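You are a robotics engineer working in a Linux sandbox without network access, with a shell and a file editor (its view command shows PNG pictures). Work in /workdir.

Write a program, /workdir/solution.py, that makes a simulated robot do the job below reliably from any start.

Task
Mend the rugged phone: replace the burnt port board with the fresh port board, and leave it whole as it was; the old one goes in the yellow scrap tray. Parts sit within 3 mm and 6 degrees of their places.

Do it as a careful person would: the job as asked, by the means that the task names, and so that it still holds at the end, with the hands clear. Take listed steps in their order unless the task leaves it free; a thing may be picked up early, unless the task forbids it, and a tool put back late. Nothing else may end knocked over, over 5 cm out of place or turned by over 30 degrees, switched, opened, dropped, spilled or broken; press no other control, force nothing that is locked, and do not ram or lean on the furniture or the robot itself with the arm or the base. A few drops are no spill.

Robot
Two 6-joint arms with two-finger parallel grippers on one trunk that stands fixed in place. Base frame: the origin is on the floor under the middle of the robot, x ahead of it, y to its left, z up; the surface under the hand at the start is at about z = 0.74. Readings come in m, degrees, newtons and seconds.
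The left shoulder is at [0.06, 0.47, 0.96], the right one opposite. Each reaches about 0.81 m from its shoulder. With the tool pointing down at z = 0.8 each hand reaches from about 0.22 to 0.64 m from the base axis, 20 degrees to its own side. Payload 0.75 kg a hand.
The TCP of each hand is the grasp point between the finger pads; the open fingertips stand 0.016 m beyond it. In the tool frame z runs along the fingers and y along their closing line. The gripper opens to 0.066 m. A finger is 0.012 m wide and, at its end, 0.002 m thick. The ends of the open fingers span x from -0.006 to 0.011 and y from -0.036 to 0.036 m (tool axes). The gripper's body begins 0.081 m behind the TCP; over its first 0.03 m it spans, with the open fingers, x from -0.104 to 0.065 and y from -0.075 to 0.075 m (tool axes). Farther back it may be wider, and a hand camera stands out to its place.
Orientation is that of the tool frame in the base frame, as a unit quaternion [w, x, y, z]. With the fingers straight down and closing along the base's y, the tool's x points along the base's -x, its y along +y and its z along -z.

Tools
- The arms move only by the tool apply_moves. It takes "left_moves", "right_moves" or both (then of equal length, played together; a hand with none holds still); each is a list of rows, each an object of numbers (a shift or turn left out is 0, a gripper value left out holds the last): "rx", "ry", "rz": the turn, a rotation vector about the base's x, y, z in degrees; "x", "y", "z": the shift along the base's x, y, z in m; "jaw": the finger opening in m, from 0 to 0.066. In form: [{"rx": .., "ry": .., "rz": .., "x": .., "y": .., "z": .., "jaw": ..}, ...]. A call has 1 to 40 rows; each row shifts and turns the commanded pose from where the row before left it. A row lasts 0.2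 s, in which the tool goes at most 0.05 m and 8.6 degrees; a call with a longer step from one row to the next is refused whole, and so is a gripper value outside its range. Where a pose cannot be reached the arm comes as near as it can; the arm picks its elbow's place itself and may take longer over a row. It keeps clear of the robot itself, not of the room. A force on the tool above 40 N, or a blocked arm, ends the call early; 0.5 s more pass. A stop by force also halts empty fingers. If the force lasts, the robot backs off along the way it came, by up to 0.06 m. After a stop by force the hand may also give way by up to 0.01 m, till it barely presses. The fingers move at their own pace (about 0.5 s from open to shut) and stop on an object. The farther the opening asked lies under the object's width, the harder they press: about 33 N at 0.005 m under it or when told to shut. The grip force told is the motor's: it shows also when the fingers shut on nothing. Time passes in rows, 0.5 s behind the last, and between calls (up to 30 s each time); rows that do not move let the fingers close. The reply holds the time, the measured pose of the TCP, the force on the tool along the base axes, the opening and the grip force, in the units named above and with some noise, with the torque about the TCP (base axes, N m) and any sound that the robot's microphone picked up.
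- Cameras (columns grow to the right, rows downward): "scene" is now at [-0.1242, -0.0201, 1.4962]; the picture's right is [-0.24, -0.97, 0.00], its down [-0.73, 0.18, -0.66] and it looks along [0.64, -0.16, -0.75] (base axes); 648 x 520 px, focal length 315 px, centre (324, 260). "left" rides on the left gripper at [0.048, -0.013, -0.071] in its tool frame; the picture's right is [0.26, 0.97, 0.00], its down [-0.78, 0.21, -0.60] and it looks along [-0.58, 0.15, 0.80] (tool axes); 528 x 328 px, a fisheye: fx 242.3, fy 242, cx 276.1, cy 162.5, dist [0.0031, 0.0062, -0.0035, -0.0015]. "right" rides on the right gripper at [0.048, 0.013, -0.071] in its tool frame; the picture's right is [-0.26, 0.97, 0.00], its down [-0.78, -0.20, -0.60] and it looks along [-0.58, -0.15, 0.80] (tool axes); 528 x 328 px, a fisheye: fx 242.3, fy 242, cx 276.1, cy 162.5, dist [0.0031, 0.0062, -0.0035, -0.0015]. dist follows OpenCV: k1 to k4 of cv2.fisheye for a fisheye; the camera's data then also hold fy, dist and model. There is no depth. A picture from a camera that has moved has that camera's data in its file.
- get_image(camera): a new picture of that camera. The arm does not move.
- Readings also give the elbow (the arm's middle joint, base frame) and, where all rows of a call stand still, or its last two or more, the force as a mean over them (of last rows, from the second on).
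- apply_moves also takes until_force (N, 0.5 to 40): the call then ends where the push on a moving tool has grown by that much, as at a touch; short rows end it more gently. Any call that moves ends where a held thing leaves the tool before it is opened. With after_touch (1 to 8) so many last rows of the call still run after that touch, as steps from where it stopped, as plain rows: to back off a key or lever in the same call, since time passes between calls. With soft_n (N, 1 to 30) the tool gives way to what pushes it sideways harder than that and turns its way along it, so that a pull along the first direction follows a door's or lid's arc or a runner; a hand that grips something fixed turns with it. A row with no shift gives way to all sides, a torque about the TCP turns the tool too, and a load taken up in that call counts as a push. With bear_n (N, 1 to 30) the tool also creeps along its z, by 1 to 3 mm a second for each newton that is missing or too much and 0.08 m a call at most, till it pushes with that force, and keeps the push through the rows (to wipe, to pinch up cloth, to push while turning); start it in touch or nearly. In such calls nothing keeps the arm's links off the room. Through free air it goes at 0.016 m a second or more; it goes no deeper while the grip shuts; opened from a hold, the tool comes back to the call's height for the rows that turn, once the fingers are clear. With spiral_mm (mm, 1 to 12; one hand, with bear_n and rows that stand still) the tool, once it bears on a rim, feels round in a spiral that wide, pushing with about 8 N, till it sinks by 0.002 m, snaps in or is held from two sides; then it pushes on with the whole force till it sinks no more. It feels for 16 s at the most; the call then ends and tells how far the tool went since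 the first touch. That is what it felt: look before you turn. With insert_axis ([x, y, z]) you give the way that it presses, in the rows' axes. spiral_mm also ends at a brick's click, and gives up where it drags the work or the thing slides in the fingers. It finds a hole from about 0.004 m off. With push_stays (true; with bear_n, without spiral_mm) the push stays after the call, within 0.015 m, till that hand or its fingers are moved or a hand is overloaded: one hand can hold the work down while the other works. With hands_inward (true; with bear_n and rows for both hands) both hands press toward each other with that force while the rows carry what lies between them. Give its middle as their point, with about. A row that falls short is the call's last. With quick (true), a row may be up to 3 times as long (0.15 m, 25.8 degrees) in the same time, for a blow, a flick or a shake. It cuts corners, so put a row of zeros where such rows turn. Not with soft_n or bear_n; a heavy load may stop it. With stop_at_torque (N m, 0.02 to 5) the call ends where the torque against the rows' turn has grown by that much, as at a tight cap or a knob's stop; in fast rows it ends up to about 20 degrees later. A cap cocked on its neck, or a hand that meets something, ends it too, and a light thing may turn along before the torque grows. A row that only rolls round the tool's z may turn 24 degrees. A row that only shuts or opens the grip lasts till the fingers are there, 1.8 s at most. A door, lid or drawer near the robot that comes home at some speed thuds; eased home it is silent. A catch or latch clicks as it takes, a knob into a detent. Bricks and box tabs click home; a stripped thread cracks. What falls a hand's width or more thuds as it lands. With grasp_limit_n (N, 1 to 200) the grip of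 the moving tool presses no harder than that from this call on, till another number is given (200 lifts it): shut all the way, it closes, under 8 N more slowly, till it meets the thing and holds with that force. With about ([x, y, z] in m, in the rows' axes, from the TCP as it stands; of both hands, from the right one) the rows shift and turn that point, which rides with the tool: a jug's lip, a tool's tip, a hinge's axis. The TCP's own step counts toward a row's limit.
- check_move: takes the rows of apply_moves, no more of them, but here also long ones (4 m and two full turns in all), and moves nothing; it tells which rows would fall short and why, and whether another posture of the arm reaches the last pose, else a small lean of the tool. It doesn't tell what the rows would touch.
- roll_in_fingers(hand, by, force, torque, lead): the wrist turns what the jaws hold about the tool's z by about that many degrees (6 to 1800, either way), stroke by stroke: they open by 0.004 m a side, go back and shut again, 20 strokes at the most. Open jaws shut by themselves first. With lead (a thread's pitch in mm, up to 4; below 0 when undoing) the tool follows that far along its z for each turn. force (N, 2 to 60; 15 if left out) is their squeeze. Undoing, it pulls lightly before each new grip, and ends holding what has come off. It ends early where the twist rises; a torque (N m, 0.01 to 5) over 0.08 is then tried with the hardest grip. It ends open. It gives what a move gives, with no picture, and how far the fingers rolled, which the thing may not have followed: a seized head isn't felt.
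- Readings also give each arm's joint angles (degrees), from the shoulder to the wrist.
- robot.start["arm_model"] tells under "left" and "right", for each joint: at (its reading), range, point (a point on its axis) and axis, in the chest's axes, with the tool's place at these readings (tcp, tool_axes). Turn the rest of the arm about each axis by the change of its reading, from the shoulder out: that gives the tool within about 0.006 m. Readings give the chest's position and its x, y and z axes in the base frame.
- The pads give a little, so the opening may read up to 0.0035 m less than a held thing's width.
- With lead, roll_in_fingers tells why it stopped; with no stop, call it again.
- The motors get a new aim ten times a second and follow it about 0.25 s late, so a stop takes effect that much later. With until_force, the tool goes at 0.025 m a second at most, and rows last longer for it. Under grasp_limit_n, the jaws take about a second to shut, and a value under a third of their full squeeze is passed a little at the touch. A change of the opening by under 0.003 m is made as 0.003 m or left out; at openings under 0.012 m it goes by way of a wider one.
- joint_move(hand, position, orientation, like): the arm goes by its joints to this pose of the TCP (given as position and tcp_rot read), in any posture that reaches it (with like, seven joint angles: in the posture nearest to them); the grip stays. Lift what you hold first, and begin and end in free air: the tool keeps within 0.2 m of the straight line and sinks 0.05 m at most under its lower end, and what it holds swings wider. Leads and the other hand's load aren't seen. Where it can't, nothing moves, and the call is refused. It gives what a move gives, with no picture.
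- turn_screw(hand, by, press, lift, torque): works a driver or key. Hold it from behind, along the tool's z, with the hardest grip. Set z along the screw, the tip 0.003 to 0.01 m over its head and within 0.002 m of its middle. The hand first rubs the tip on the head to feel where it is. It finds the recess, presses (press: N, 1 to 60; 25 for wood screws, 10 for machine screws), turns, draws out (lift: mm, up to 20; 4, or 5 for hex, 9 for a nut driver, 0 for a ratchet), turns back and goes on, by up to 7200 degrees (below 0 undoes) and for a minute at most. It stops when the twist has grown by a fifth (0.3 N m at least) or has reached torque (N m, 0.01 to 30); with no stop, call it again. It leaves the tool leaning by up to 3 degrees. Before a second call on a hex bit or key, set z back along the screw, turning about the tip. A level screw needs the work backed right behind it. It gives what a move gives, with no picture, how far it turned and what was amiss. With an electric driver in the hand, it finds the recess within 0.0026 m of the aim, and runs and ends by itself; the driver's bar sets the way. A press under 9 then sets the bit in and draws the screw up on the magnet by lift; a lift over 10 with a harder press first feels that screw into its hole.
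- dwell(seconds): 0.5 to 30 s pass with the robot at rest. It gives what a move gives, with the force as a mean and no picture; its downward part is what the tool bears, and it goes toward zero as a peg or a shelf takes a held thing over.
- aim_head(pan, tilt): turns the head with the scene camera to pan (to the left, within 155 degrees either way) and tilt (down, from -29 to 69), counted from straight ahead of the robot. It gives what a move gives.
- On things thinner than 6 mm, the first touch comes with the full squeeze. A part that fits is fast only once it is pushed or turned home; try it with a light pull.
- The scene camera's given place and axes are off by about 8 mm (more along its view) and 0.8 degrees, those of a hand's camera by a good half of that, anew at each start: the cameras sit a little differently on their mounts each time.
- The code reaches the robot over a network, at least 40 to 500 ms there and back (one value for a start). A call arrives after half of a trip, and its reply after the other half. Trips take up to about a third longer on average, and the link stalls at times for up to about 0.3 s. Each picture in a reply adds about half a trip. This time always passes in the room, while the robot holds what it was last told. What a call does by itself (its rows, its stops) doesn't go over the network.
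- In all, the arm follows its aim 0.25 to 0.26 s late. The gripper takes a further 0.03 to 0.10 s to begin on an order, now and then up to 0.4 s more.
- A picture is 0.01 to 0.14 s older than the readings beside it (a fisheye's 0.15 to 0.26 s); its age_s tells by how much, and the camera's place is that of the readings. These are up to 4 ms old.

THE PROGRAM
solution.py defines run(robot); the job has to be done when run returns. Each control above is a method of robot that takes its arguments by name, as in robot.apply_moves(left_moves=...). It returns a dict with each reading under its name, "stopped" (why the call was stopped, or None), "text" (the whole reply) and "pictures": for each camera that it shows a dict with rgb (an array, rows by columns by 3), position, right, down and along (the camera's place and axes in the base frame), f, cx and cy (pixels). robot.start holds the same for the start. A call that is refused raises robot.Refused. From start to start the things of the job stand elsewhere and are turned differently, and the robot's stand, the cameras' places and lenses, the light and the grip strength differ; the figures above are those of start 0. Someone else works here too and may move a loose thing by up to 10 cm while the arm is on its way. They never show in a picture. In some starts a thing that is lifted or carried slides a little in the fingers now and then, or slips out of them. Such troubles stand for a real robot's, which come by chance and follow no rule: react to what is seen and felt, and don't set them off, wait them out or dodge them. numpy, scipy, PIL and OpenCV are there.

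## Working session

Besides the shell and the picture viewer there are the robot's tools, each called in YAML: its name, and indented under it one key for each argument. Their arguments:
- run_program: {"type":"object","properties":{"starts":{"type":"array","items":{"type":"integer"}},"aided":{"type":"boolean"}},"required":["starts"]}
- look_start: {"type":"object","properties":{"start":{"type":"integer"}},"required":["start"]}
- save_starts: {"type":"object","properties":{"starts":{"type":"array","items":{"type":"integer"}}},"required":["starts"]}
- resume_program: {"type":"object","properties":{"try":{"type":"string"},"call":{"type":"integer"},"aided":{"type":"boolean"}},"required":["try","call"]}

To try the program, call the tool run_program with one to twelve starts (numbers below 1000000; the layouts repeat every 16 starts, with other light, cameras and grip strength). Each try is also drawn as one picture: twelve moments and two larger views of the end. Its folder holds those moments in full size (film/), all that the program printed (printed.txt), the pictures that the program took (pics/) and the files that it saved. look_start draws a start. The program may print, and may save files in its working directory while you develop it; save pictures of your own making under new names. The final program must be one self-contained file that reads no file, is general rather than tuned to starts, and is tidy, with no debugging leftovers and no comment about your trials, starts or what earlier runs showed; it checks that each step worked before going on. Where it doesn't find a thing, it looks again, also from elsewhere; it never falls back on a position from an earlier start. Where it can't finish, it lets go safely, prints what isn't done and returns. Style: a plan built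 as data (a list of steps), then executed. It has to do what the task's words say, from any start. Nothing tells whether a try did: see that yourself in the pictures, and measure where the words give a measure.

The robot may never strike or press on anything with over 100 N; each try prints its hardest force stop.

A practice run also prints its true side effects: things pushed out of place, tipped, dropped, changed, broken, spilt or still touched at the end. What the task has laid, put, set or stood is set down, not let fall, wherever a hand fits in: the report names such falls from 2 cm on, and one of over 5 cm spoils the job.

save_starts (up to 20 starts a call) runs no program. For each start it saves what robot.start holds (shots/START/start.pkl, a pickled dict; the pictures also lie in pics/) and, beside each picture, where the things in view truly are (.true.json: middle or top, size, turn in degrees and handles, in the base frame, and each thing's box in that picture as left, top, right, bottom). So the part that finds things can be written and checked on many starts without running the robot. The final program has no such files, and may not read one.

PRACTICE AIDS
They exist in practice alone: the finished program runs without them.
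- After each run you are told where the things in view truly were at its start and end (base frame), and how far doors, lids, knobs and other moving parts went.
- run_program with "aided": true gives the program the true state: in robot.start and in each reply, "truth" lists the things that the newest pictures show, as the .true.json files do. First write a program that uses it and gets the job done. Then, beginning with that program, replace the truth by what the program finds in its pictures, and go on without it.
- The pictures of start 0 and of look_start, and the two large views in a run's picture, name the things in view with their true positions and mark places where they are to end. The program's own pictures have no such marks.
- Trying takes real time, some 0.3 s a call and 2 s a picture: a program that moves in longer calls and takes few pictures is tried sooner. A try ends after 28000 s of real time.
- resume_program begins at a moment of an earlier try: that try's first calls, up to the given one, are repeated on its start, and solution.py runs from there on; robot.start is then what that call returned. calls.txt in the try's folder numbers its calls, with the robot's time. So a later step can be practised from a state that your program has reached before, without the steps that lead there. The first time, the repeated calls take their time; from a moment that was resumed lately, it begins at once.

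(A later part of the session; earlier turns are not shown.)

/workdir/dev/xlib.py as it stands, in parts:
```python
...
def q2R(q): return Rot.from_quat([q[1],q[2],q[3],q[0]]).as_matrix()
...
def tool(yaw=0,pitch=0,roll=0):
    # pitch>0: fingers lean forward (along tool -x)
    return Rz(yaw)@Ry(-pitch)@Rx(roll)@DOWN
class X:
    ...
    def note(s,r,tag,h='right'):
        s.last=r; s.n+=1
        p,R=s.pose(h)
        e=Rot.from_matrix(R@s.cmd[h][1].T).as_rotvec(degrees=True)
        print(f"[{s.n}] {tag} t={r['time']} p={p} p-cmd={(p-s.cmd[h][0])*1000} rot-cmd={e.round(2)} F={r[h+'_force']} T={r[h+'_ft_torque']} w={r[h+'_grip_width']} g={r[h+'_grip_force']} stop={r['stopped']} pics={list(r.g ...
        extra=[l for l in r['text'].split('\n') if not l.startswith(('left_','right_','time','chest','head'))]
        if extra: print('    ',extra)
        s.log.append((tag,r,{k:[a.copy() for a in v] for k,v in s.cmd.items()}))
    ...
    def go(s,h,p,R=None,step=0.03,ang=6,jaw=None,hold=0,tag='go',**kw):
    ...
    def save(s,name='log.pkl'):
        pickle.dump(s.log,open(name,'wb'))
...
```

```bash
cd /workdir; ls -R runs/003_start0 | head -80; head -30 runs/003_start0/printed.txt; cat runs/003_start0/calls.txt | head -20
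```

```text
runs/003_start0:
calls.txt
film
film.png
log.pkl
pics
printed.txt
solution.py

runs/003_start0/film:
00_0s.png
01_6s.png
02_6s.png
03_12s.png
04_18s.png
05_18s.png
06_26s.png
07_26s.png
08_31s.png
09_35s.png
10_35s.png
11_35s.png

runs/003_start0/pics:
000_left.json
000_left.png
000_right.json
000_right.png
000_scene.json
000_scene.png
003_right.json
003_right.png
006_right.json
006_right.png
008_right.json
008_right.png
010_right.json
010_right.png
013_right.json
013_right.png
015_right.json
015_right.png
017_right.json
017_right.png
020_right.json
020_right.png
022_right.json
022_right.png
024_right.json
024_right.png
028_right.json
028_right.png
031_right.json
031_right.png
033_right.json
033_right.png
034_scene.json
034_scene.png
/workdir/runs/003_start0 ['Refused', 'start']
[1] go t=2.1 p=[ 0.4491 -0.2531  0.9813] p-cmd=[-0.9 -3.1  1.3] rot-cmd=[-0.91 -0.16  0.01] F=[-5.7, -3.9, -1.9] T=[0.04, -0.01, 0.06] w=0.066 g=0.0 stop=None pics=[]
     ["right joints allow a turn about the tool's z of: [100.0, -240.0]"]
[2] go t=4.4 p=[ 0.5131 -0.2975  0.9651] p-cmd=[-2.3434  0.6542 -1.6594] rot-cmd=[-1.63  0.63  0.4 ] F=[-6.6, -3.2, -0.5] T=[0.11, 0.01, 0.05] w=0.066 g=0.0 stop=None pics=[]
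     ["right joints allow a turn about the tool's z of: [70.0, -280.0]"]
{'stopped': None, 'text': 'taken', 'taken': '', 'truth': [{'name': 'fresh port board', 'centre': [0.36, -0.071, 0.756], 'size': [0.056, 0.02, 0.008], 'yaw': -150.0, 'tilt': 0, 'foot_top_z': [0.752, 0.76]}, {'name': 'orange back cover', 'centre': [0.5, -0.116, 0.768], 'size': [0.076, 0.122, 0.022], 'yaw': 180.0, 'tilt': 0, 'foot_top_z': [0.757, 0.78]}, {'name': 'yellow scrap tray', 'top': [0.35, -0.205, 0.744], 'size': [0.1, 0.08], 'yaw': -180.0}, {'name': 'leaflet', 'centre': [0.529, -0.468, 0.873], 'size': [0.42, 0.193, 0.265], 'yaw': 174.0, 'tilt': 0, 'foot_top_z': [0.74, 1.005]}, {'name': 'rugged phone', 'centre': [0.5, -0.135, 0.759], 'size': [0.076, 0.16, 0.019], 'yaw': 180.0, 'tilt': 0, 'foot_top_z': [0.75, 0.769]}, {'name': 'yellow scrap tray', 'centre': [0.35, -0.205, 0.752], 'size': [0.11, 0.09, 0.025], 'yaw': -180.0, 'tilt': 0, 'foot_top_z': [0.74, 0.765]}, {'name': 'board rest', 'centre': [0.36, -0.071, 0.746], 'size': [0.09, 0.06, 0.012], 'yaw': -150.0, 'tilt': 0, 'foot_top_z': [0.74, 0.752]}, {'name': 'yellow plug', 'centre': [0.822, -0.133, 0.745], 'size': [0.011, 0.011, 0.052], 'yaw': -180.0, 'tilt': 90, 'foot_top_z': [0.74, 0.751]}]}
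[3] go t=6.5 p=[ 0.6393 -0.4384  0.9668] p-cmd=[-9.7572 10.2442 -8.4447] rot-cmd=[-1.47  1.18  0.14] F=[-5.8, -0.2, -0.7] T=[-0.04, 0.05, -0.04] w=0.066 g=0.1 stop=None pics=[]
     ['right hand out of reach, approached as far as the arm can: row 7 (row 7: the arm is stretched; short by 0.009 m and 0.0 degrees)', "right joints allow a turn about the tool's z of: [90.0, -250.0]"]
[4] go t=8.6 p=[ 0.5115 -0.4322  0.9647] p-cmd=[ -8.2072   3.4442 -10.5447] rot-cmd=[-1.55  1.96 -0.1 ] F=[-0.4, -0.2, -2.2] T=[0.02, 0.08, 0.02] w=0.066 g=0.0 stop=None pics=[]
     ["right joints allow a turn about the tool's z of: [80.0, -270.0]"]
[5] go t=10.7 p=[ 0.3852 -0.4174  0.9743] p-cmd=[-5.1572  5.2442 -0.9447] rot-cmd=[-1.5   0.33  0.05] F=[5.1, 0.9, -0.4] T=[0.0, 0.0, 0.07] w=0.066 g=0.0 stop=None pics=[]
     ["right joints allow a turn about the tool's z of: [70.0, -280.0]"]
[6] go t=12.3 p=[ 0.3879 -0.3779  0.9101] p-cmd=[-6.4572  4.7442  3.6553] rot-cmd=[-1.27 -0.15 -0.02] F=[-0.2, -0.3, 1.4] T=[0.0, 0.08, 0.01] w=0.066 g=0.0 stop=None pics=[]
     ["right joints allow a turn about the tool's z of: [60.0, -290.0]"]
[7] go t=14.4 p=[ 0.5111 -0.3898  0.9047] p-cmd=[-12.6072   5.8442  -1.7447] rot-cmd=[-1.5   0.22  0.32] F=[-5.2, -1.7, -0.6] T=[0.0, -0.1, 0.01] w=0.066 g=0.0 stop=None pics=[]
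     ["right joints allow a turn about the tool's z of: [70.0, -270.0]"]
[8] go t=16.4 p=[ 0.6453 -0.3988  0.907 ] p-cmd=[-7.7572  9.8442  0.5553] rot-cmd=[-1.33 -0.34  0.34] F=[-0.1, 0.1, 2.0] T=[-0.06, -0.08, -0.03] w=0.066 g=0.0 stop=None pics=[]
     ["right joints allow a turn about the tool's z of: [80.0, -260.0]"]
[9] go t=18.1 p=[ 0.6471 -0.3659  0.8315] p-cmd=[-9.9572  2.7442 -6.1447] rot-cmd=[-1.56  0.69  0.23] F=[-9.2, -4.1, 1.1] T=[-0.07, 0.07, 0.02] w=0.066 g=0.0 stop=None pics=[]
     ["right joints allow a turn about the tool's z of: [80.0, -260.0]"]
[10] go t=20.1 p=[ 0.515  -0.3536  0.826 ] p-cmd=[-12.7072   2.0442 -11.6447] rot-cmd=[-2.11  1.82 -0.01] F=[1.2, 0.0, -3.3] T=[0.01, 0.11, -0.02] w=0.066 g=0.1 stop=None pics=[]
     ["right joints allow a turn about the tool's z of: [60.0, -280.0]"]
[11] go t=22.2 p=[ 0.3897 -0.3388  0.8366] p-cmd=[-8.6572  3.8442 -1.0447] rot-cmd=[-2.01  0.44  0.09] F=[4.5, 2.1, -2.8] T=[-0.05, 0.05, -0.01] w=0.066 g=0.0 stop=None pics=[]
     ["right joints allow a turn about the tool's z of: [50.0, -300.0]"]
[12] go t=25.5 p=[ 0.4386 -0.2145  0.9181] p-cmd=[-11.4   5.5  -1.9] rot-cmd=[-0.11 -0.34  0.  ] F=[-4.9, -3.5, 0.3] T=[-0.02, -0.05, -0.02] w=0.066 g=0.0 stop=None pics=[]
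     ["right joints allow a turn about the tool's z of: [140.0, -210.0]"]
[13] go t=27.1 p=[ 0.4726 -0.129   0.8508] p-cmd=[-9.011  -6.5     0.5055] rot-cmd=[-0.71 -1.35 -0.55] F=[-4.6, -4.2, 0.4] T=[-0.09, -0.04, 0.01] w=0.066 g=0.0 stop=None pics=[]
     ['right hand out of reach, approached as far as the arm can: row 5 (row 5: joint 2 at its end (1 is at the shoulder); short by 0.008 m and 2.0 degrees)', "right joints allow a turn about the tool's z of: [130.0, -210.0]"]
[14] go t=31.4 p=[ 0.4758 -0.1742  0.8106] p-cmd=[-14.7  -0.2  -8.4] rot-cmd=[1.3  2.27 0.24] F=[6.5, 4.7, -1.7] T=[-0.08, -0.01, -0.03] w=0.066 g=0.1 stop=None pics=[]
     ["right joints allow a turn about the tool's z of: [230.0, -110.0]"]
1 2.1 s apply_moves
2 4.4 s apply_moves
3 4.5 s get_image
4 6.5 s apply_moves
5 6.5 s get_image
6 8.6 s apply_moves
7 8.7 s get_image
8 10.7 s apply_moves
9 10.7 s get_image
10 12.3 s apply_moves
11 12.4 s get_image
12 14.4 s apply_moves
13 14.4 s get_image
14 16.4 s apply_moves
15 16.5 s get_image
16 18.1 s apply_moves
17 18.1 s get_image
18 20.1 s apply_moves
19 20.2 s get_image
20 22.2 s apply_moves
```

View /workdir/runs/003_start0/film.png

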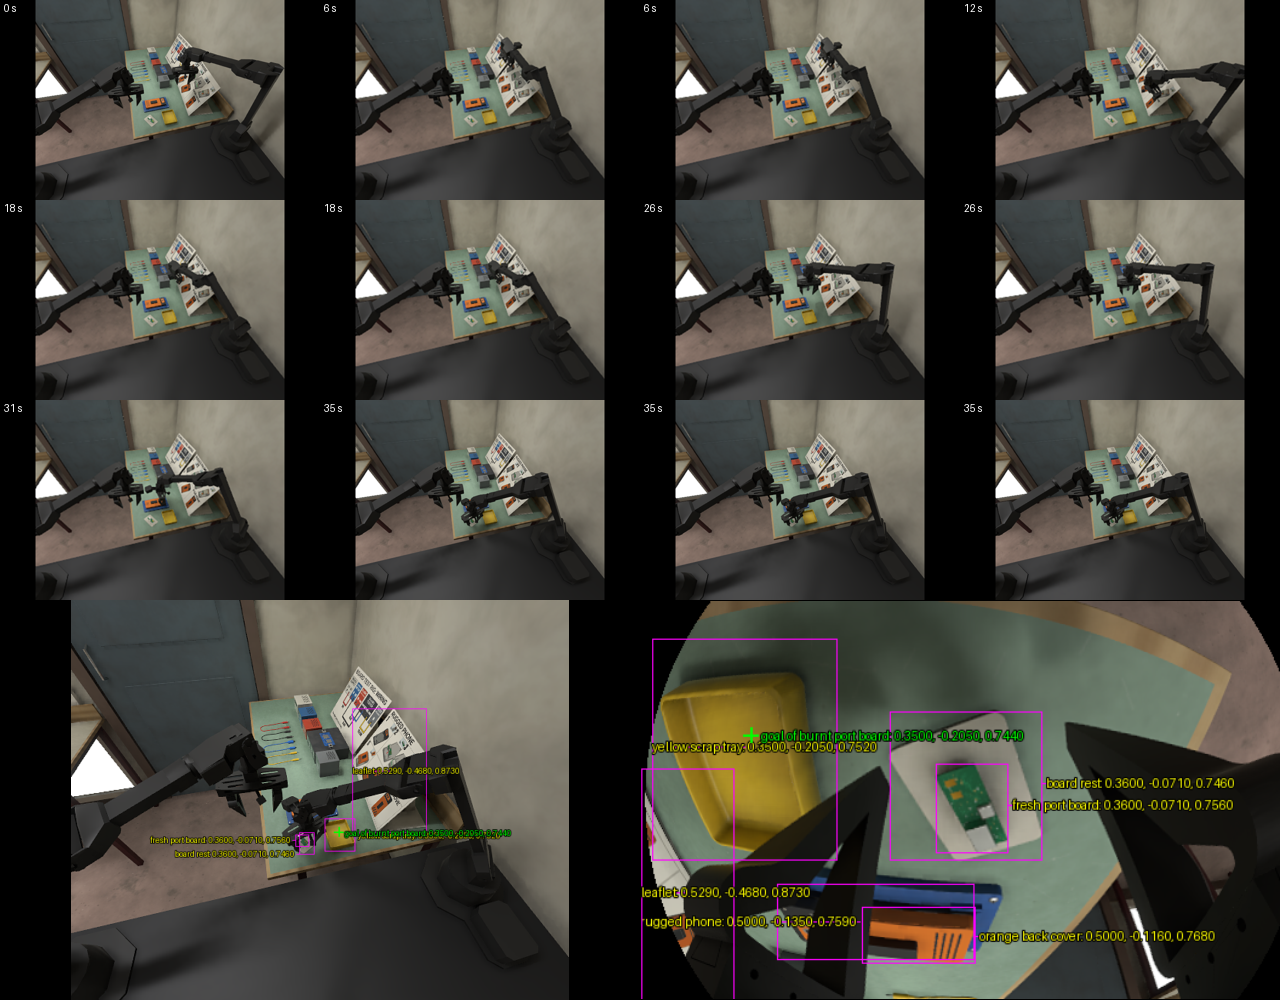

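```bash
cd /workdir; cat > dev/sheet.py <<'EOF'
import sys, numpy as np, cv2, glob
# usage: sheet.py out scale cols [rot] files...
out=sys.argv[1]; sc=float(sys.argv[2]); cols=int(sys.argv[3]); fs=sys.argv[4:]
rot=fs[0]=='rot'
if rot: fs=fs[1:]
ims=[]
for f in fs:
    im=cv2.imread(f)
    if rot: im=im[::-1,::-1]
    im=cv2.resize(im,None,fx=sc,fy=sc,interpolation=cv2.INTER_CUBIC)
    cv2.putText(im,f.split('/')[-1][:-4],(4,16),0,0.55,(255,255,0),1)
    ims.append(im)
H=max(i.shape[0] for i in ims); W=max(i.shape[1] for i in ims)
ims=[cv2.copyMakeBorder(i,0,H-i.shape[0],0,W-i.shape[1],0) for i in ims]
while len(ims)%cols: ims.append(ims[0]*0)
cv2.imwrite(out,np.vstack([np.hstack(ims[i:i+cols]) for i in range(0,len(ims),cols)]))
EOF
P=runs/003_start0/pics; python3 dev/sheet.py /tmp/a.png 3 1 rot $P/003_right.png;  python3 dev/sheet.py /tmp/b.png 1.8 2 rot $P/0{06,08,10,13,15,17}_right.png; python3 dev/sheet.py /tmp/c.png 1.8 2 rot $P/0{20,22,24,28,31,33}_right.png
```

```text
(no output)
```

View /tmp/a.png

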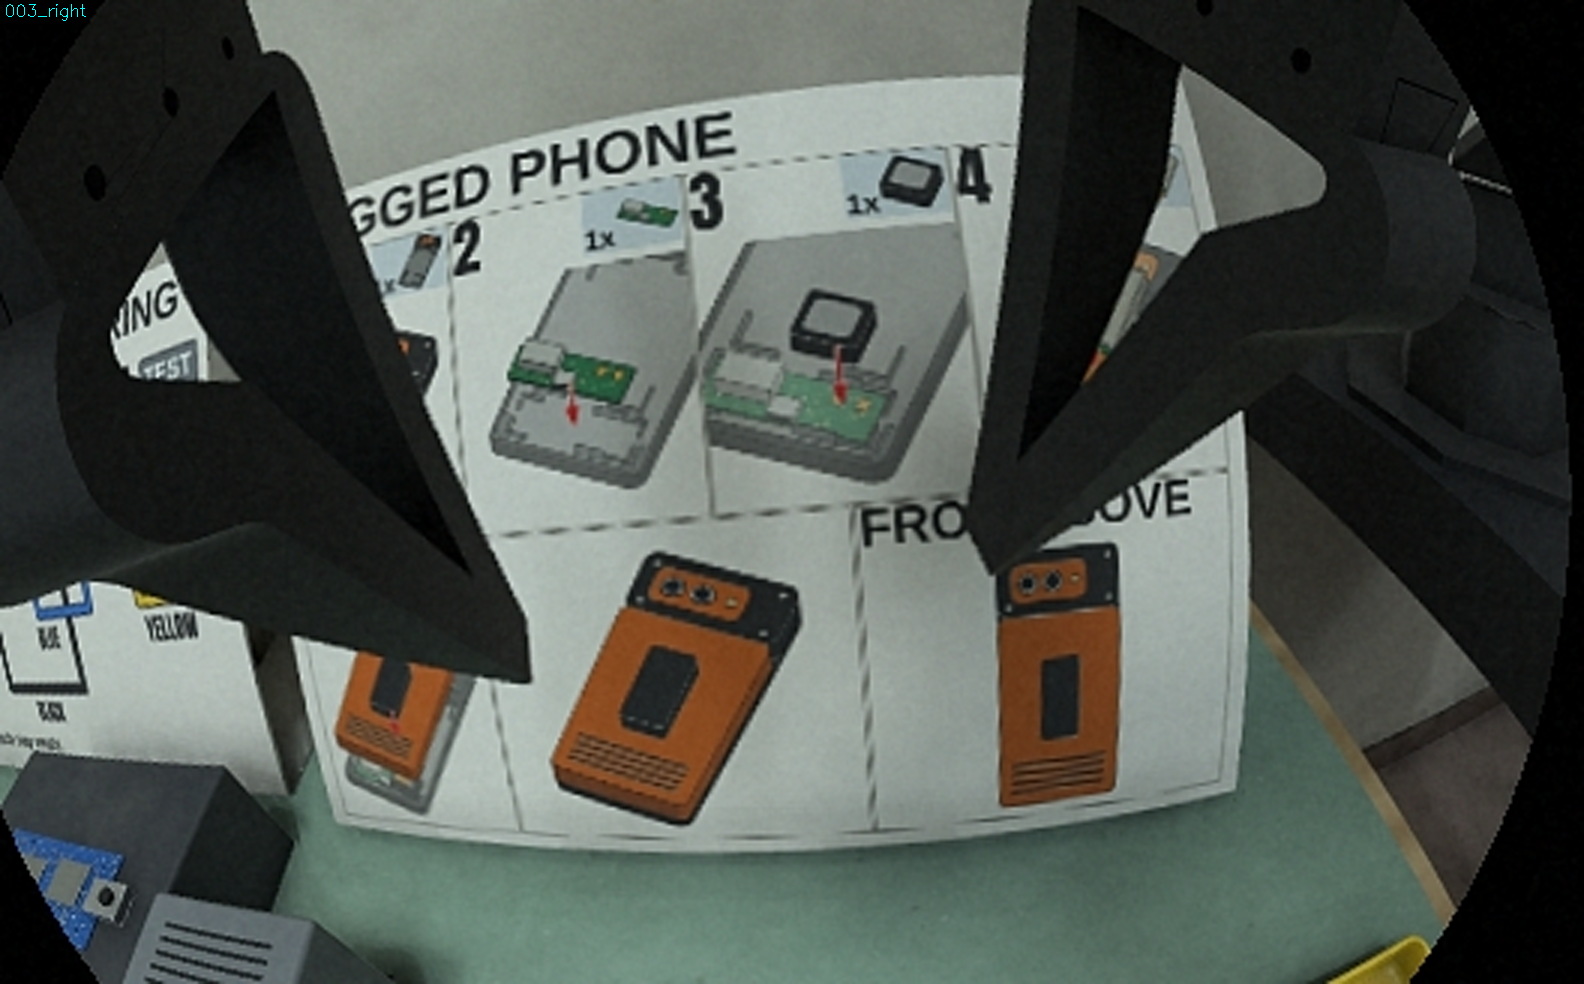

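View /tmp/b.png

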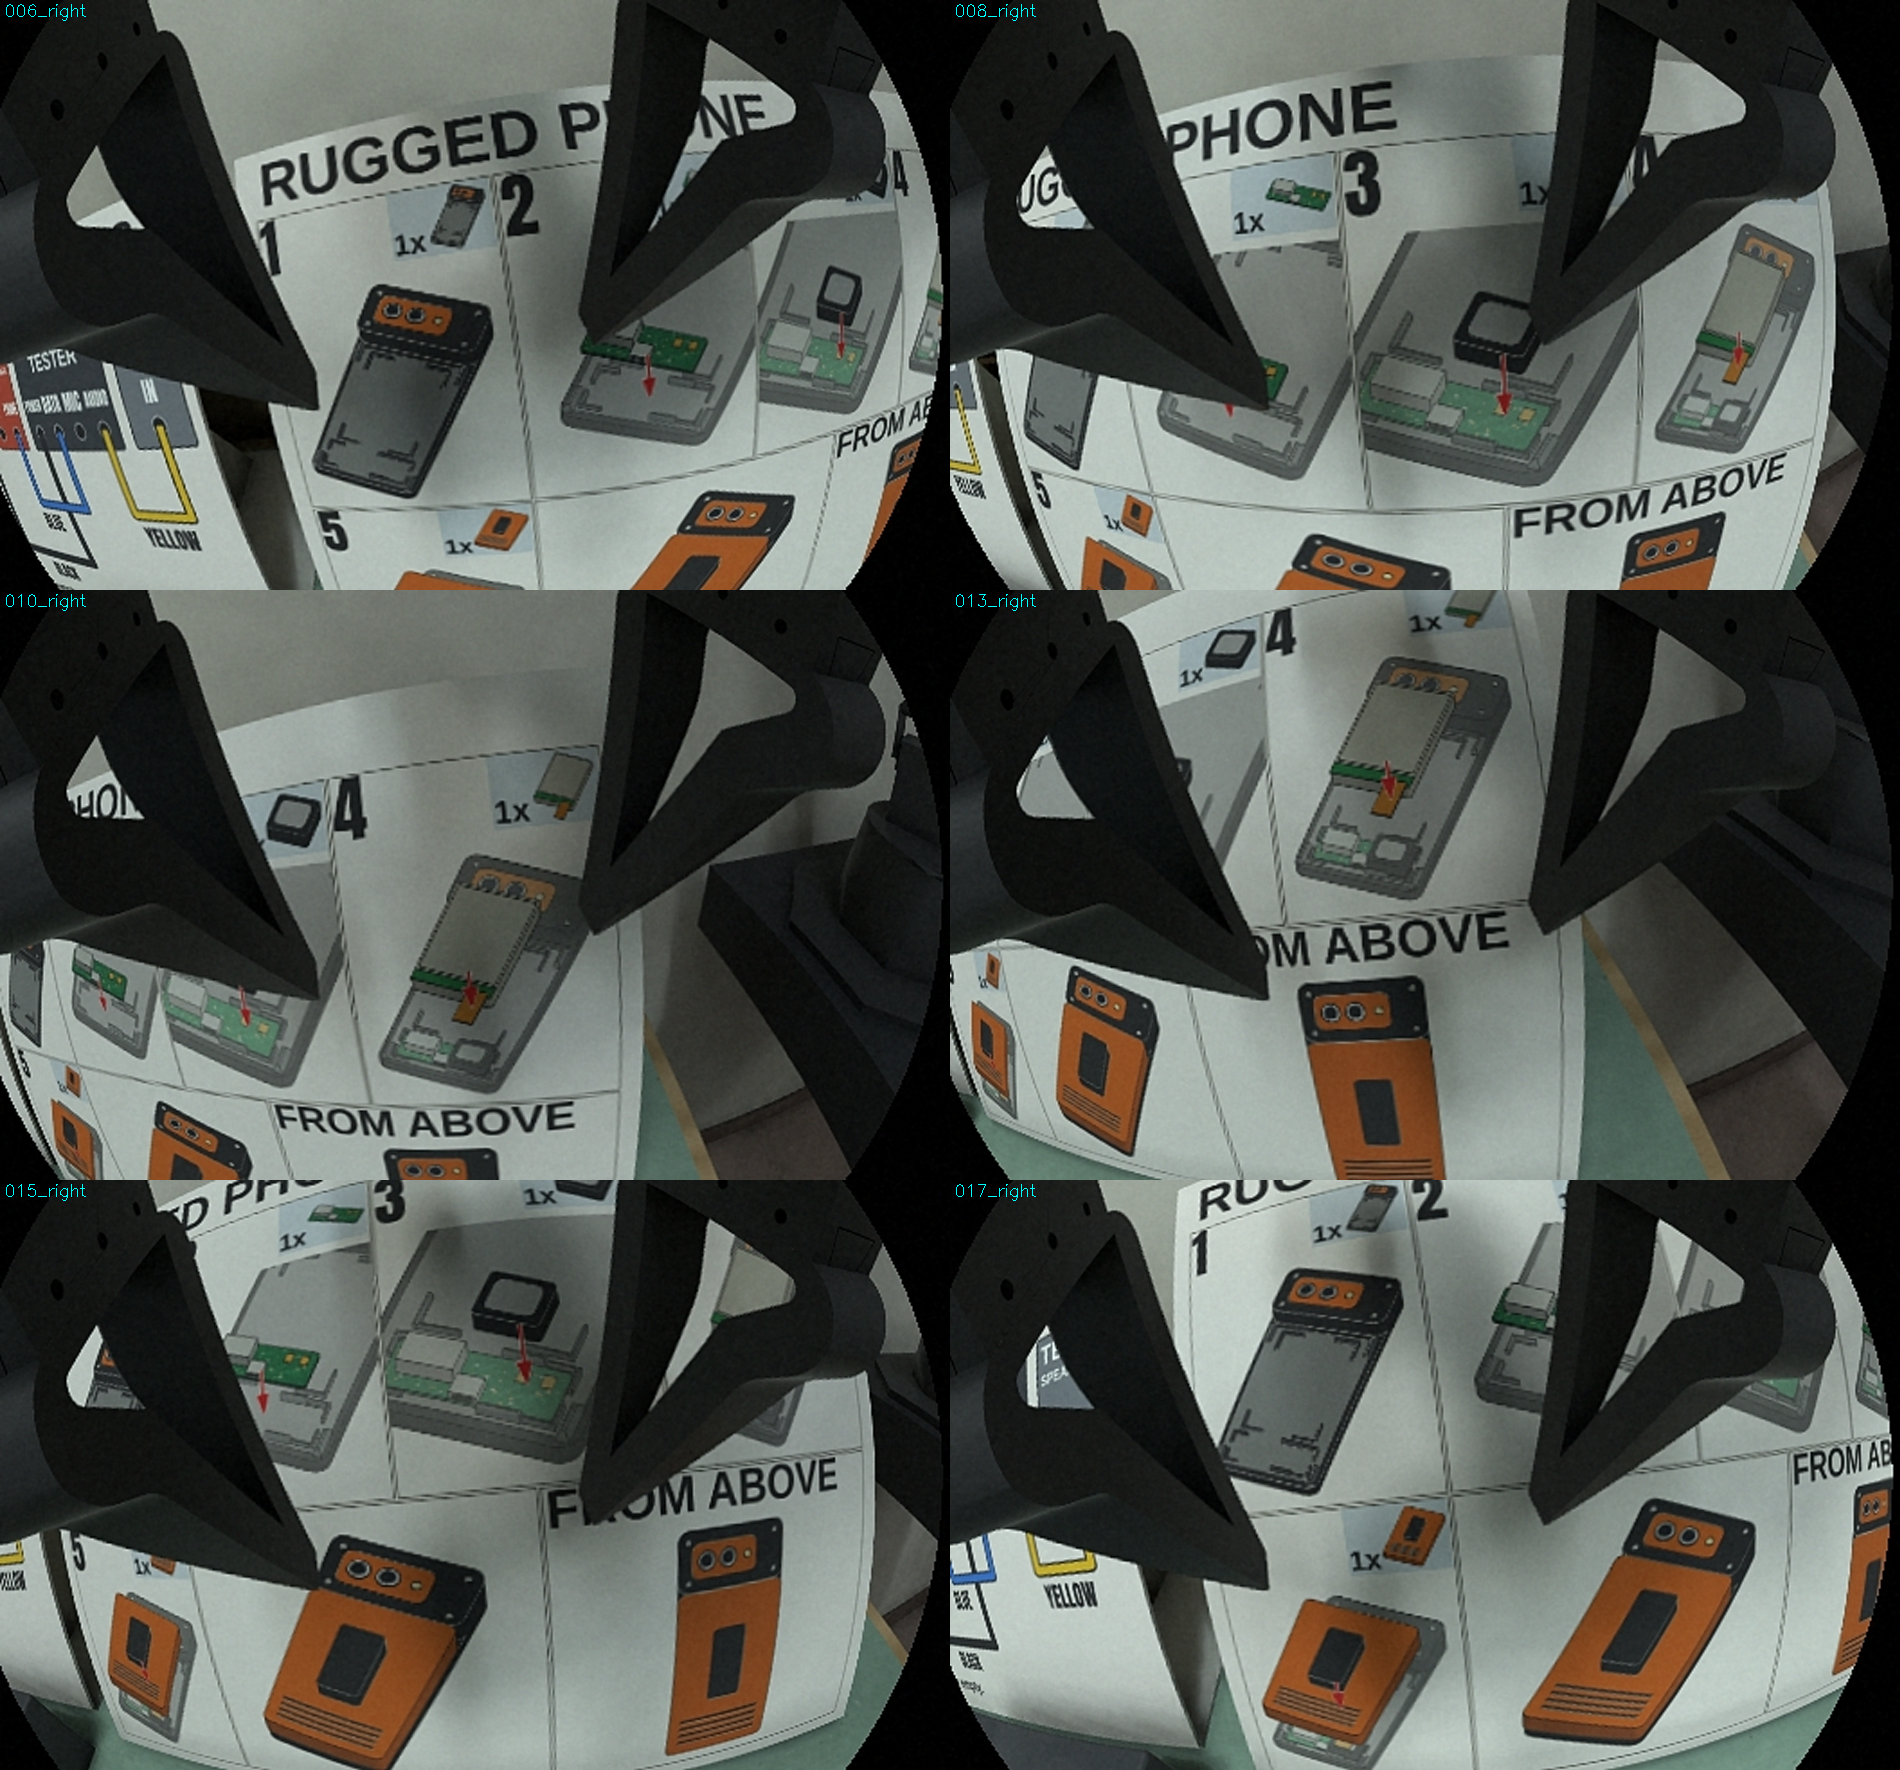

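View /tmp/c.png

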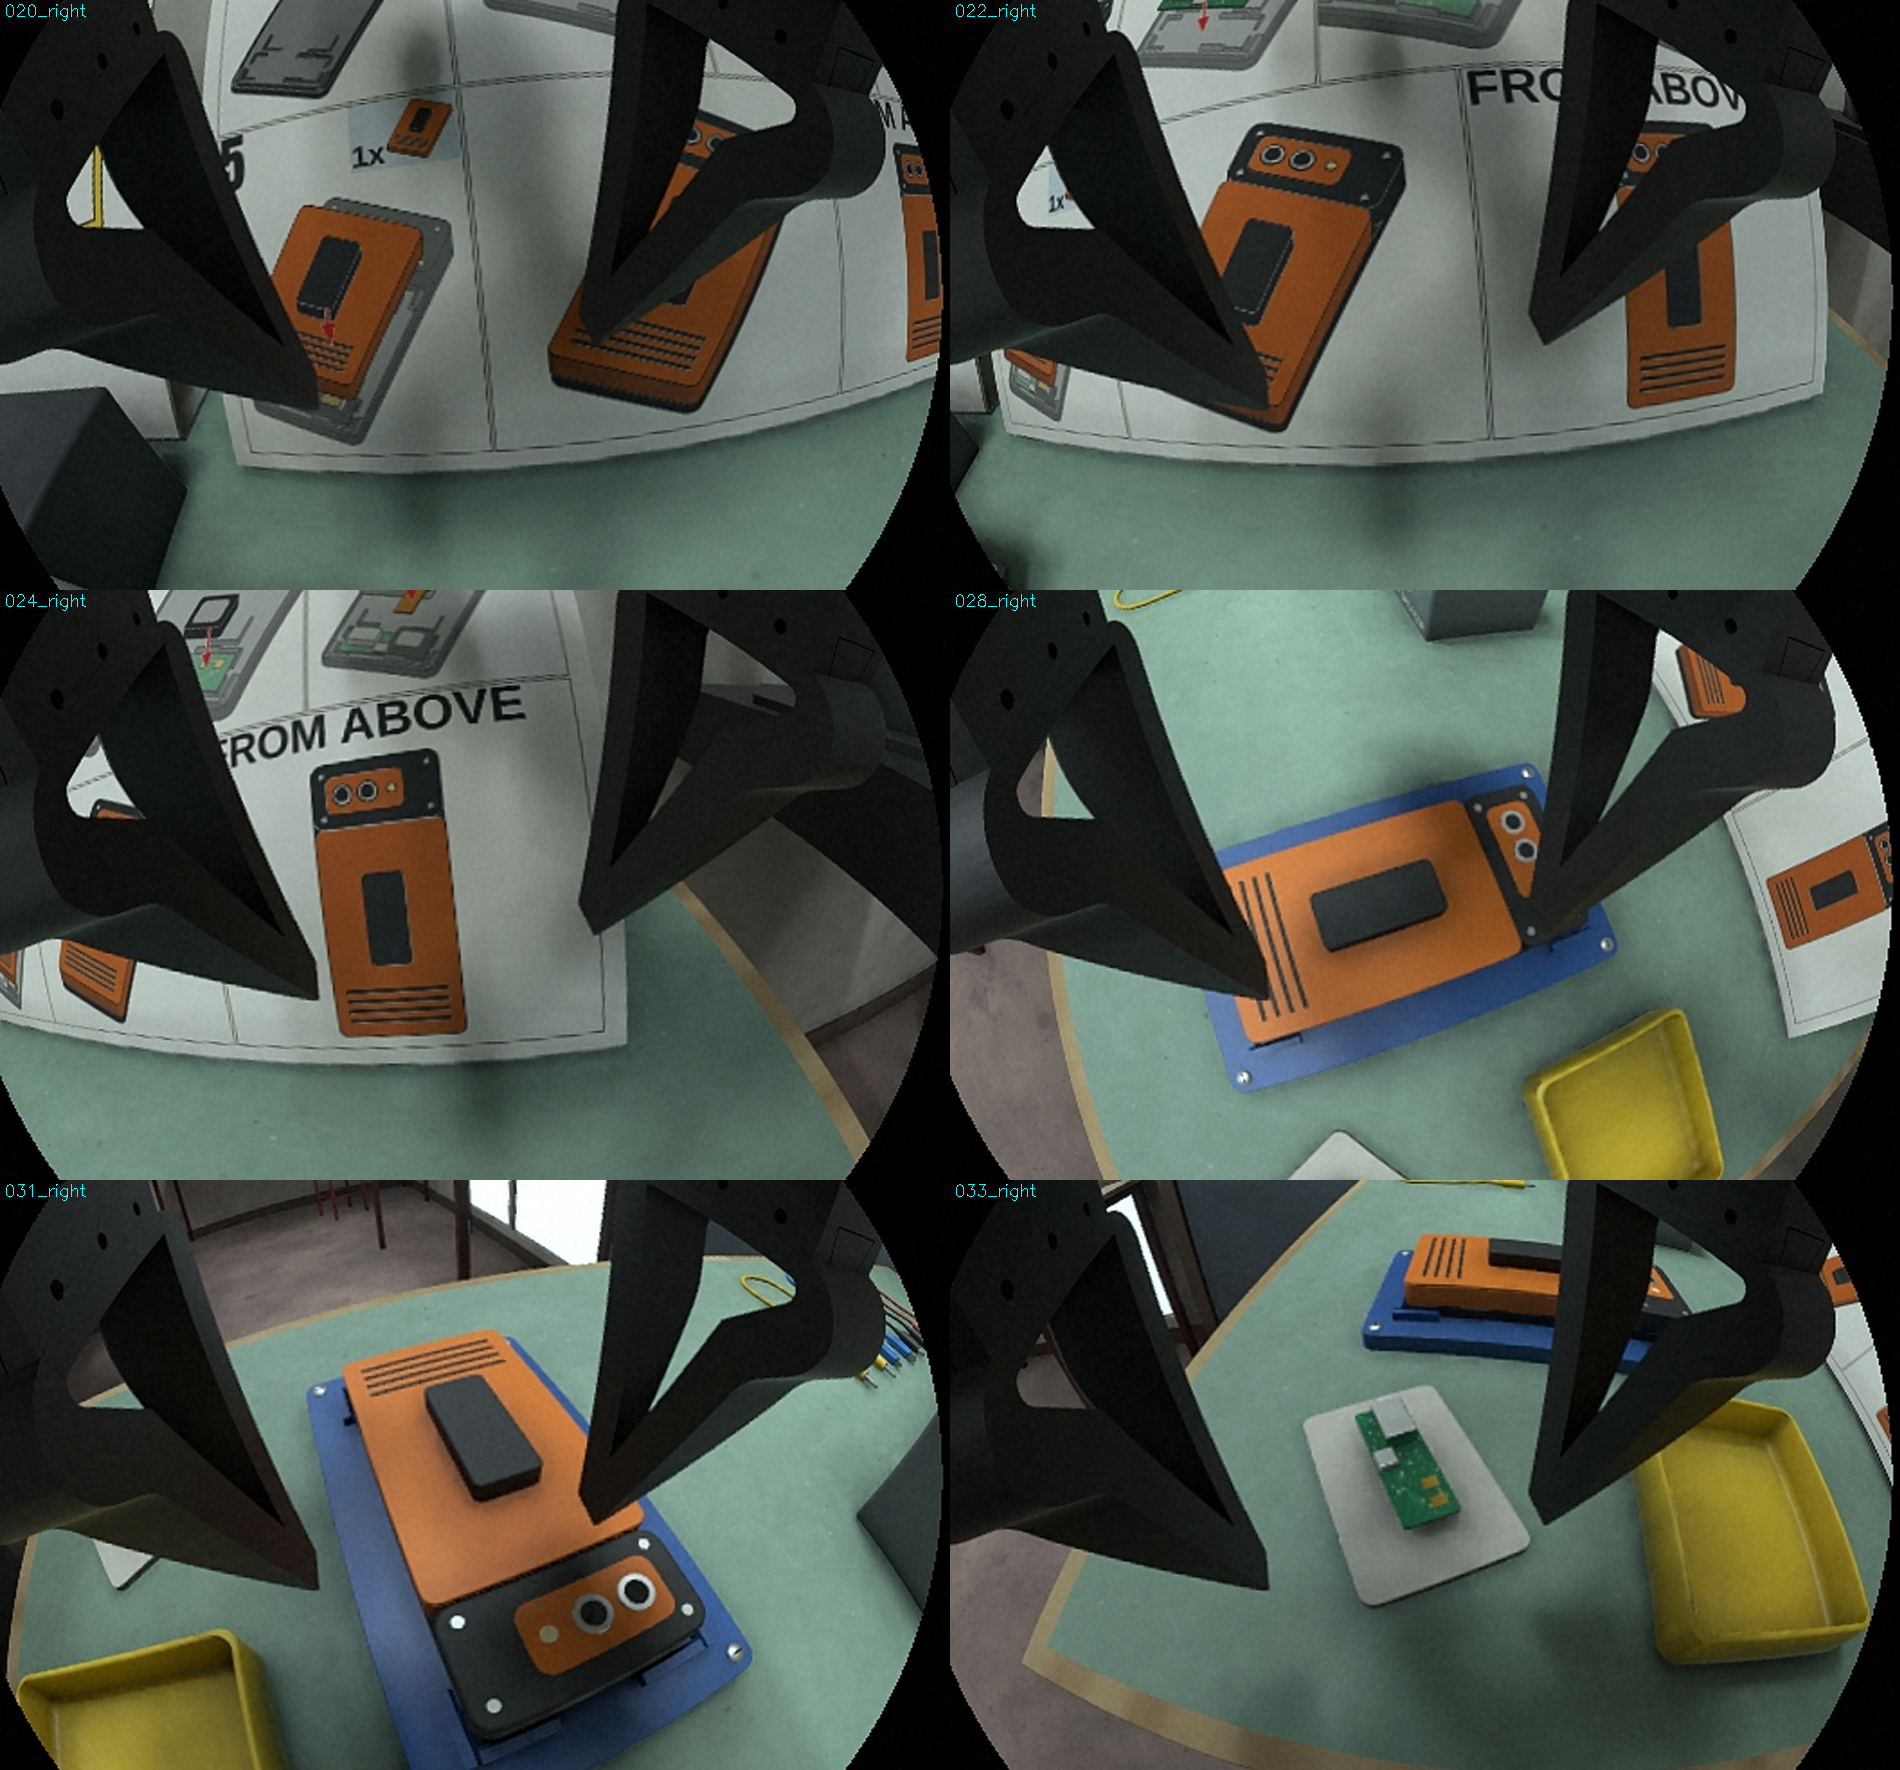

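```bash
cd /workdir; cat >> dev/xlib.py <<'EOF'
class Arm:
    def __init__(s,start,h):
        m=start['arm_model'][h]; k=[0,1,3,4,5,6]; s.k=k
        s.at=np.radians(np.array(m['at'])[k]); s.pt=np.array(m['point'])[k]+np.array(start['chest position']); ax=np.array(m['axis'])[k]; s.ax=ax/np.linalg.norm(ax,axis=1,keepdims=True)
        s.tcp=np.array(m['tcp'])+np.array(start['chest position']); s.R=Rot.from_matrix(np.array(m['tool_axes']).T).as_matrix(); s.rng=np.radians(np.array(m['range'])[k])
    def fk(s,q):
        R=np.eye(3); t=np.zeros(3); A=[];P=[]
        for i in range(6):
            A.append(R@s.ax[i]); P.append(R@s.pt[i]+t)
            Ri=Rot.from_rotvec(s.ax[i]*(q[i]-s.at[i])).as_matrix()
            t=t+R@(s.pt[i]-Ri@s.pt[i]); R=R@Ri
        p=R@s.tcp+t; A=np.array(A); P=np.array(P)
        return p,R@s.R,np.vstack([np.cross(A,p-P).T,A.T])
    def ik(s,p,R,q):
        q=np.array(q,float)
        for _ in range(40):
            p0,R0,J=s.fk(q); e=np.r_[p-p0,Rot.from_matrix(R@R0.T).as_rotvec()]
            d=np.linalg.solve(J.T@J+1e-6*np.eye(6),J.T@e); q+=d*min(1,0.3/max(abs(d).max(),1e-9))
            if abs(d).max()<1e-7: break
        return q
EOF
cat > dev/e2.py <<'EOF'
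def run(robot):
    x=X(robot)
    p=np.array([0.5,-0.135,0.86]); R=tool(90,0)
    x.go('right',p+[0,0,0.05],R,hold=2)
    x.go('right',p,R,hold=2)
    for ax in range(3):
        for d in [1]*8+[-1]*16+[1]*8:
            p=p.copy(); p[ax]+=d*0.0015
            x.go('right',p,R,tag=f'ax{ax}')
    for ax in range(3):
        for d in [1]*4+[-1]*8+[1]*4:
            v=np.zeros(3); v[ax]=d*0.7
            R=Rot.from_rotvec(v,degrees=True).as_matrix()@R
            x.go('right',p,R,tag=f'rot{ax}')
    for i in range(3):
        x.note(robot.dwell(seconds=2),'dwell')
    x.save()
EOF
cat dev/xlib.py dev/e2.py > solution.py
```

```text
(no output)
```

run_program:
  starts: [0]

```text
start 0: the program ran to its end; ended at 124 s after 149 calls; force stops 0; side effects: none; picture: runs/004_start0/film.png
truly, at the start (base frame, m): fresh port board middle [0.36, -0.071, 0.756], turned -150.0 degrees; orange back cover middle [0.5, -0.116, 0.768], turned 180.0 degrees; yellow scrap tray top [0.35, -0.205, 0.744], turned -180.0 degrees; leaflet middle [0.529, -0.468, 0.873], turned 174.0 degrees; yellow scrap tray middle [0.35, -0.205, 0.752], turned -180.0 degrees; rugged phone middle [0.5, -0.135, 0.759], turned 180.0 degrees; board rest middle [0.36, -0.071, 0.746], turned -150.0 degrees
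truly, at the end (base frame, m): fresh port board middle [0.36, -0.071, 0.756], turned -150.0 degrees; orange back cover middle [0.5, -0.116, 0.768], turned 180.0 degrees; yellow scrap tray top [0.35, -0.205, 0.744], turned -180.0 degrees; rugged phone middle [0.5, -0.135, 0.759], turned 180.0 degrees; board rest middle [0.36, -0.071, 0.746], turned -150.0 degrees; yellow scrap tray middle [0.35, -0.205, 0.752], turned -180.0 degrees; leaflet middle [0.529, -0.468, 0.873], turned 174.0 degrees; yellow plug middle [0.822, -0.133, 0.745], turned -180.0 degrees; yellow lead middle [0.85, -0.042, 0.743]; yellow plug middle [0.878, -0.133, 0.745], turned 180.0 degrees; blue plug middle [0.922, -0.129, 0.744], turned -180.0 degrees
of: [220.0, -120.0]"]
[139] rot2 t=111.1 p=[ 0.4981 -0.1366  0.8583] p-cmd=[-1.9 -1.6 -1.7] rot-cmd=[0.33 1.62 0.21] F=[-5.3, -4.0, 0.3] T=[0.07, -0.01, 0.04] w=0.066 g=0.2 stop=None pics=[]
     ["right joints allow a turn about the tool's z of: [220.0, -120.0]"]
[140] rot2 t=111.9 p=[ 0.4982 -0.1368  0.8583] p-cmd=[-1.8 -1.8 -1.7] rot-cmd=[0.26 1.54 0.27] F=[-1.2, -0.5, 0.1] T=[0.03, 0.05, 0.08] w=0.066 g=0.0 stop=None pics=[]
     ["right joints allow a turn about the tool's z of: [220.0, -120.0]"]
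[141] rot2 t=112.7 p=[ 0.4985 -0.137   0.8581] p-cmd=[-1.5 -2.  -1.9] rot-cmd=[0.19 1.46 0.16] F=[-0.4, -1.4, 0.3] T=[0.01, 0.07, 0.02] w=0.066 g=0.1 stop=None pics=[]
     ["right joints allow a turn about the tool's z of: [220.0, -120.0]"]
[142] rot2 t=113.4 p=[ 0.4989 -0.137   0.858 ] p-cmd=[-1.1 -2.  -2. ] rot-cmd=[ 0.11  1.37 -0.12] F=[-0.8, -1.1, 0.5] T=[0.02, 0.06, 0.05] w=0.066 g=0.1 stop=None pics=[]
     ["right joints allow a turn about the tool's z of: [220.0, -120.0]"]
[143] rot2 t=114.2 p=[ 0.4987 -0.1368  0.8576] p-cmd=[-1.3 -1.8 -2.4] rot-cmd=[ 0.19  1.46 -0.41] F=[-2.5, -2.0, 0.5] T=[-0.06, 0.05, -0.01] w=0.066 g=0.0 stop=None pics=[]
     ["right joints allow a turn about the tool's z of: [220.0, -120.0]"]
[144] rot2 t=115.2 p=[ 0.4992 -0.1363  0.8572] p-cmd=[-0.8 -1.3 -2.8] rot-cmd=[ 0.18  1.62 -0.06] F=[-0.5, -0.9, 1.5] T=[-0.08, 0.0, -0.02] w=0.066 g=0.0 stop=None pics=[]
     ["right joints allow a turn about the tool's z of: [220.0, -120.0]"]
[145] rot2 t=115.9 p=[ 0.4997 -0.1354  0.8572] p-cmd=[-0.3 -0.4 -2.8] rot-cmd=[ 0.49  1.29 -0.43] F=[3.2, 2.6, 0.6] T=[-0.03, -0.08, -0.04] w=0.066 g=0.1 stop=None pics=[]
     ["right joints allow a turn about the tool's z of: [220.0, -120.0]"]
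[146] rot2 t=116.7 p=[ 0.4993 -0.1354  0.8571] p-cmd=[-0.7 -0.4 -2.9] rot-cmd=[ 0.49  1.46 -0.4 ] F=[2.7, 1.5, 0.4] T=[-0.04, -0.05, -0.04] w=0.066 g=0.0 stop=None pics=[]
     ["right joints allow a turn about the tool's z of: [220.0, -120.0]"]
[147] dwell t=119.2 p=[ 0.4984 -0.1358  0.8568] p-cmd=[-1.6 -0.8 -3.2] rot-cmd=[ 0.24  1.7  -0.32] F=[-2.1, -2.5, 0.1] T=[0.0, -0.08, -0.03] w=0.066 g=0.0 stop=None pics=[]
[148] dwell t=121.8 p=[ 0.4985 -0.1358  0.8568] p-cmd=[-1.5 -0.8 -3.2] rot-cmd=[ 0.24  1.7  -0.32] F=[-3.1, -0.8, 0.1] T=[0.0, -0.05, -0.07] w=0.066 g=0.0 stop=None pics=[]
[149] dwell t=124.3 p=[ 0.4985 -0.1357  0.8568] p-cmd=[-1.5 -0.7 -3.2] rot-cmd=[ 0.24  1.7  -0.32] F=[-2.3, -0.4, 0.8] T=[-0.03, -0.08, -0.03] w=0.066 g=0.0 stop=None pics=[]
```

```bash
cd /workdir; python3 -c "import matplotlib; print(matplotlib.__version__)"; python3 -c "import numba"; which gcc g++; cat > dev/plot.py <<'EOF'
import numpy as np, cv2
COL=[(200,0,0),(0,140,0),(0,0,220),(0,160,200),(180,0,180),(150,150,0),(0,0,0)]
def plot(series,title='',W=620,H=230,xs=None,dots=False):
    im=np.full((H,W,3),255,np.uint8)
    lo=min(np.nanmin(s) for s in series); hi=max(np.nanmax(s) for s in series)+1e-9
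    if xs is None: xs=[np.arange(len(s)) for s in series]
    x0=min(np.min(x) for x in xs); x1=max(np.max(x) for x in xs)+1e-9
    f=lambda x,y:(int(50+(x-x0)/(x1-x0)*(W-60)),int(H-15-(y-lo)/(hi-lo)*(H-35)))
    for v in np.linspace(lo,hi,5):
        cv2.line(im,f(x0,v),f(x1,v),(225,225,225)); cv2.putText(im,f'{v:.2f}',(0,f(x0,v)[1]),0,0.35,(0,0,0))
    if lo<0<hi: cv2.line(im,f(x0,0),f(x1,0),(150,150,150))
    for k,(x,s) in enumerate(zip(xs,series)):
        P=[f(a,b) for a,b in zip(x,s)]
        if dots:
            for p in P: cv2.circle(im,p,2,COL[k%7],-1)
        else: cv2.polylines(im,[np.array(P)],False,COL[k%7],1,cv2.LINE_AA)
    cv2.putText(im,title+f'  x:[{x0:.2f},{x1:.2f}]',(60,13),0,0.45,(0,0,0))
    return im
def grid(ims,cols,out):
    while len(ims)%cols: ims.append(ims[0]*0+255)
    cv2.imwrite(out,np.vstack([np.hstack(ims[i:i+cols]) for i in range(0,len(ims),cols)]))
EOF
cat > /tmp/an.py <<'EOF'
import sys; sys.path.insert(0,'/workdir/dev')
from xlib import *; from plot import *
L=pickle.load(open('/workdir/runs/004_start0/log.pkl','rb')); st=pickle.load(open('/workdir/shots/0/start.pkl','rb'))
A=Arm(st,'right')
Q=[];QC=[];QR=[];P=[];PC=[]
for tag,r,c in L[1:]:
    qr=np.radians(np.array(r['right_joint angles'])[A.k])
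    q=A.ik(np.array(r['right_position']),q2R(r['right_tcp_rot']),qr)
    Q.append(q);QR.append(qr);QC.append(A.ik(*c['right'],q)); P.append(r['right_position']);PC.append(c['right'][0])
Q,QC,QR=[np.degrees(a) for a in (Q,QC,QR)]; P=np.array(P)*1e3; PC=np.array(PC)*1e3
print((Q-QR).mean(0),(Q-QR).std(0))
ims=[plot([Q[:,i],QC[:,i]],f'joint {i}') for i in range(6)]+[plot([P[:,i],PC[:,i]],'xyz'[i]) for i in range(3)]
grid(ims,3,'/tmp/a.png')
EOF
python3 /tmp/an.py
```

```text
[-0.0098  0.0137 -0.0306 -0.0027  0.0271 -0.0209] [0.0375 0.0603 0.0938 0.0585 0.0882 0.0695]Traceback (most recent call last):
  File "<string>", line 1, in <module>
    import matplotlib; print(matplotlib.__version__)
    ^^^^^^^^^^^^^^^^^
ModuleNotFoundError: No module named 'matplotlib'
Traceback (most recent call last):
  File "<string>", line 1, in <module>
    import numba
ModuleNotFoundError: No module named 'numba'
which: no gcc in (/usr/local/sbin:/usr/local/bin:/usr/sbin:/usr/bin:/sbin:/bin)
which: no g++ in (/usr/local/sbin:/usr/local/bin:/usr/sbin:/usr/bin:/sbin:/bin)
```

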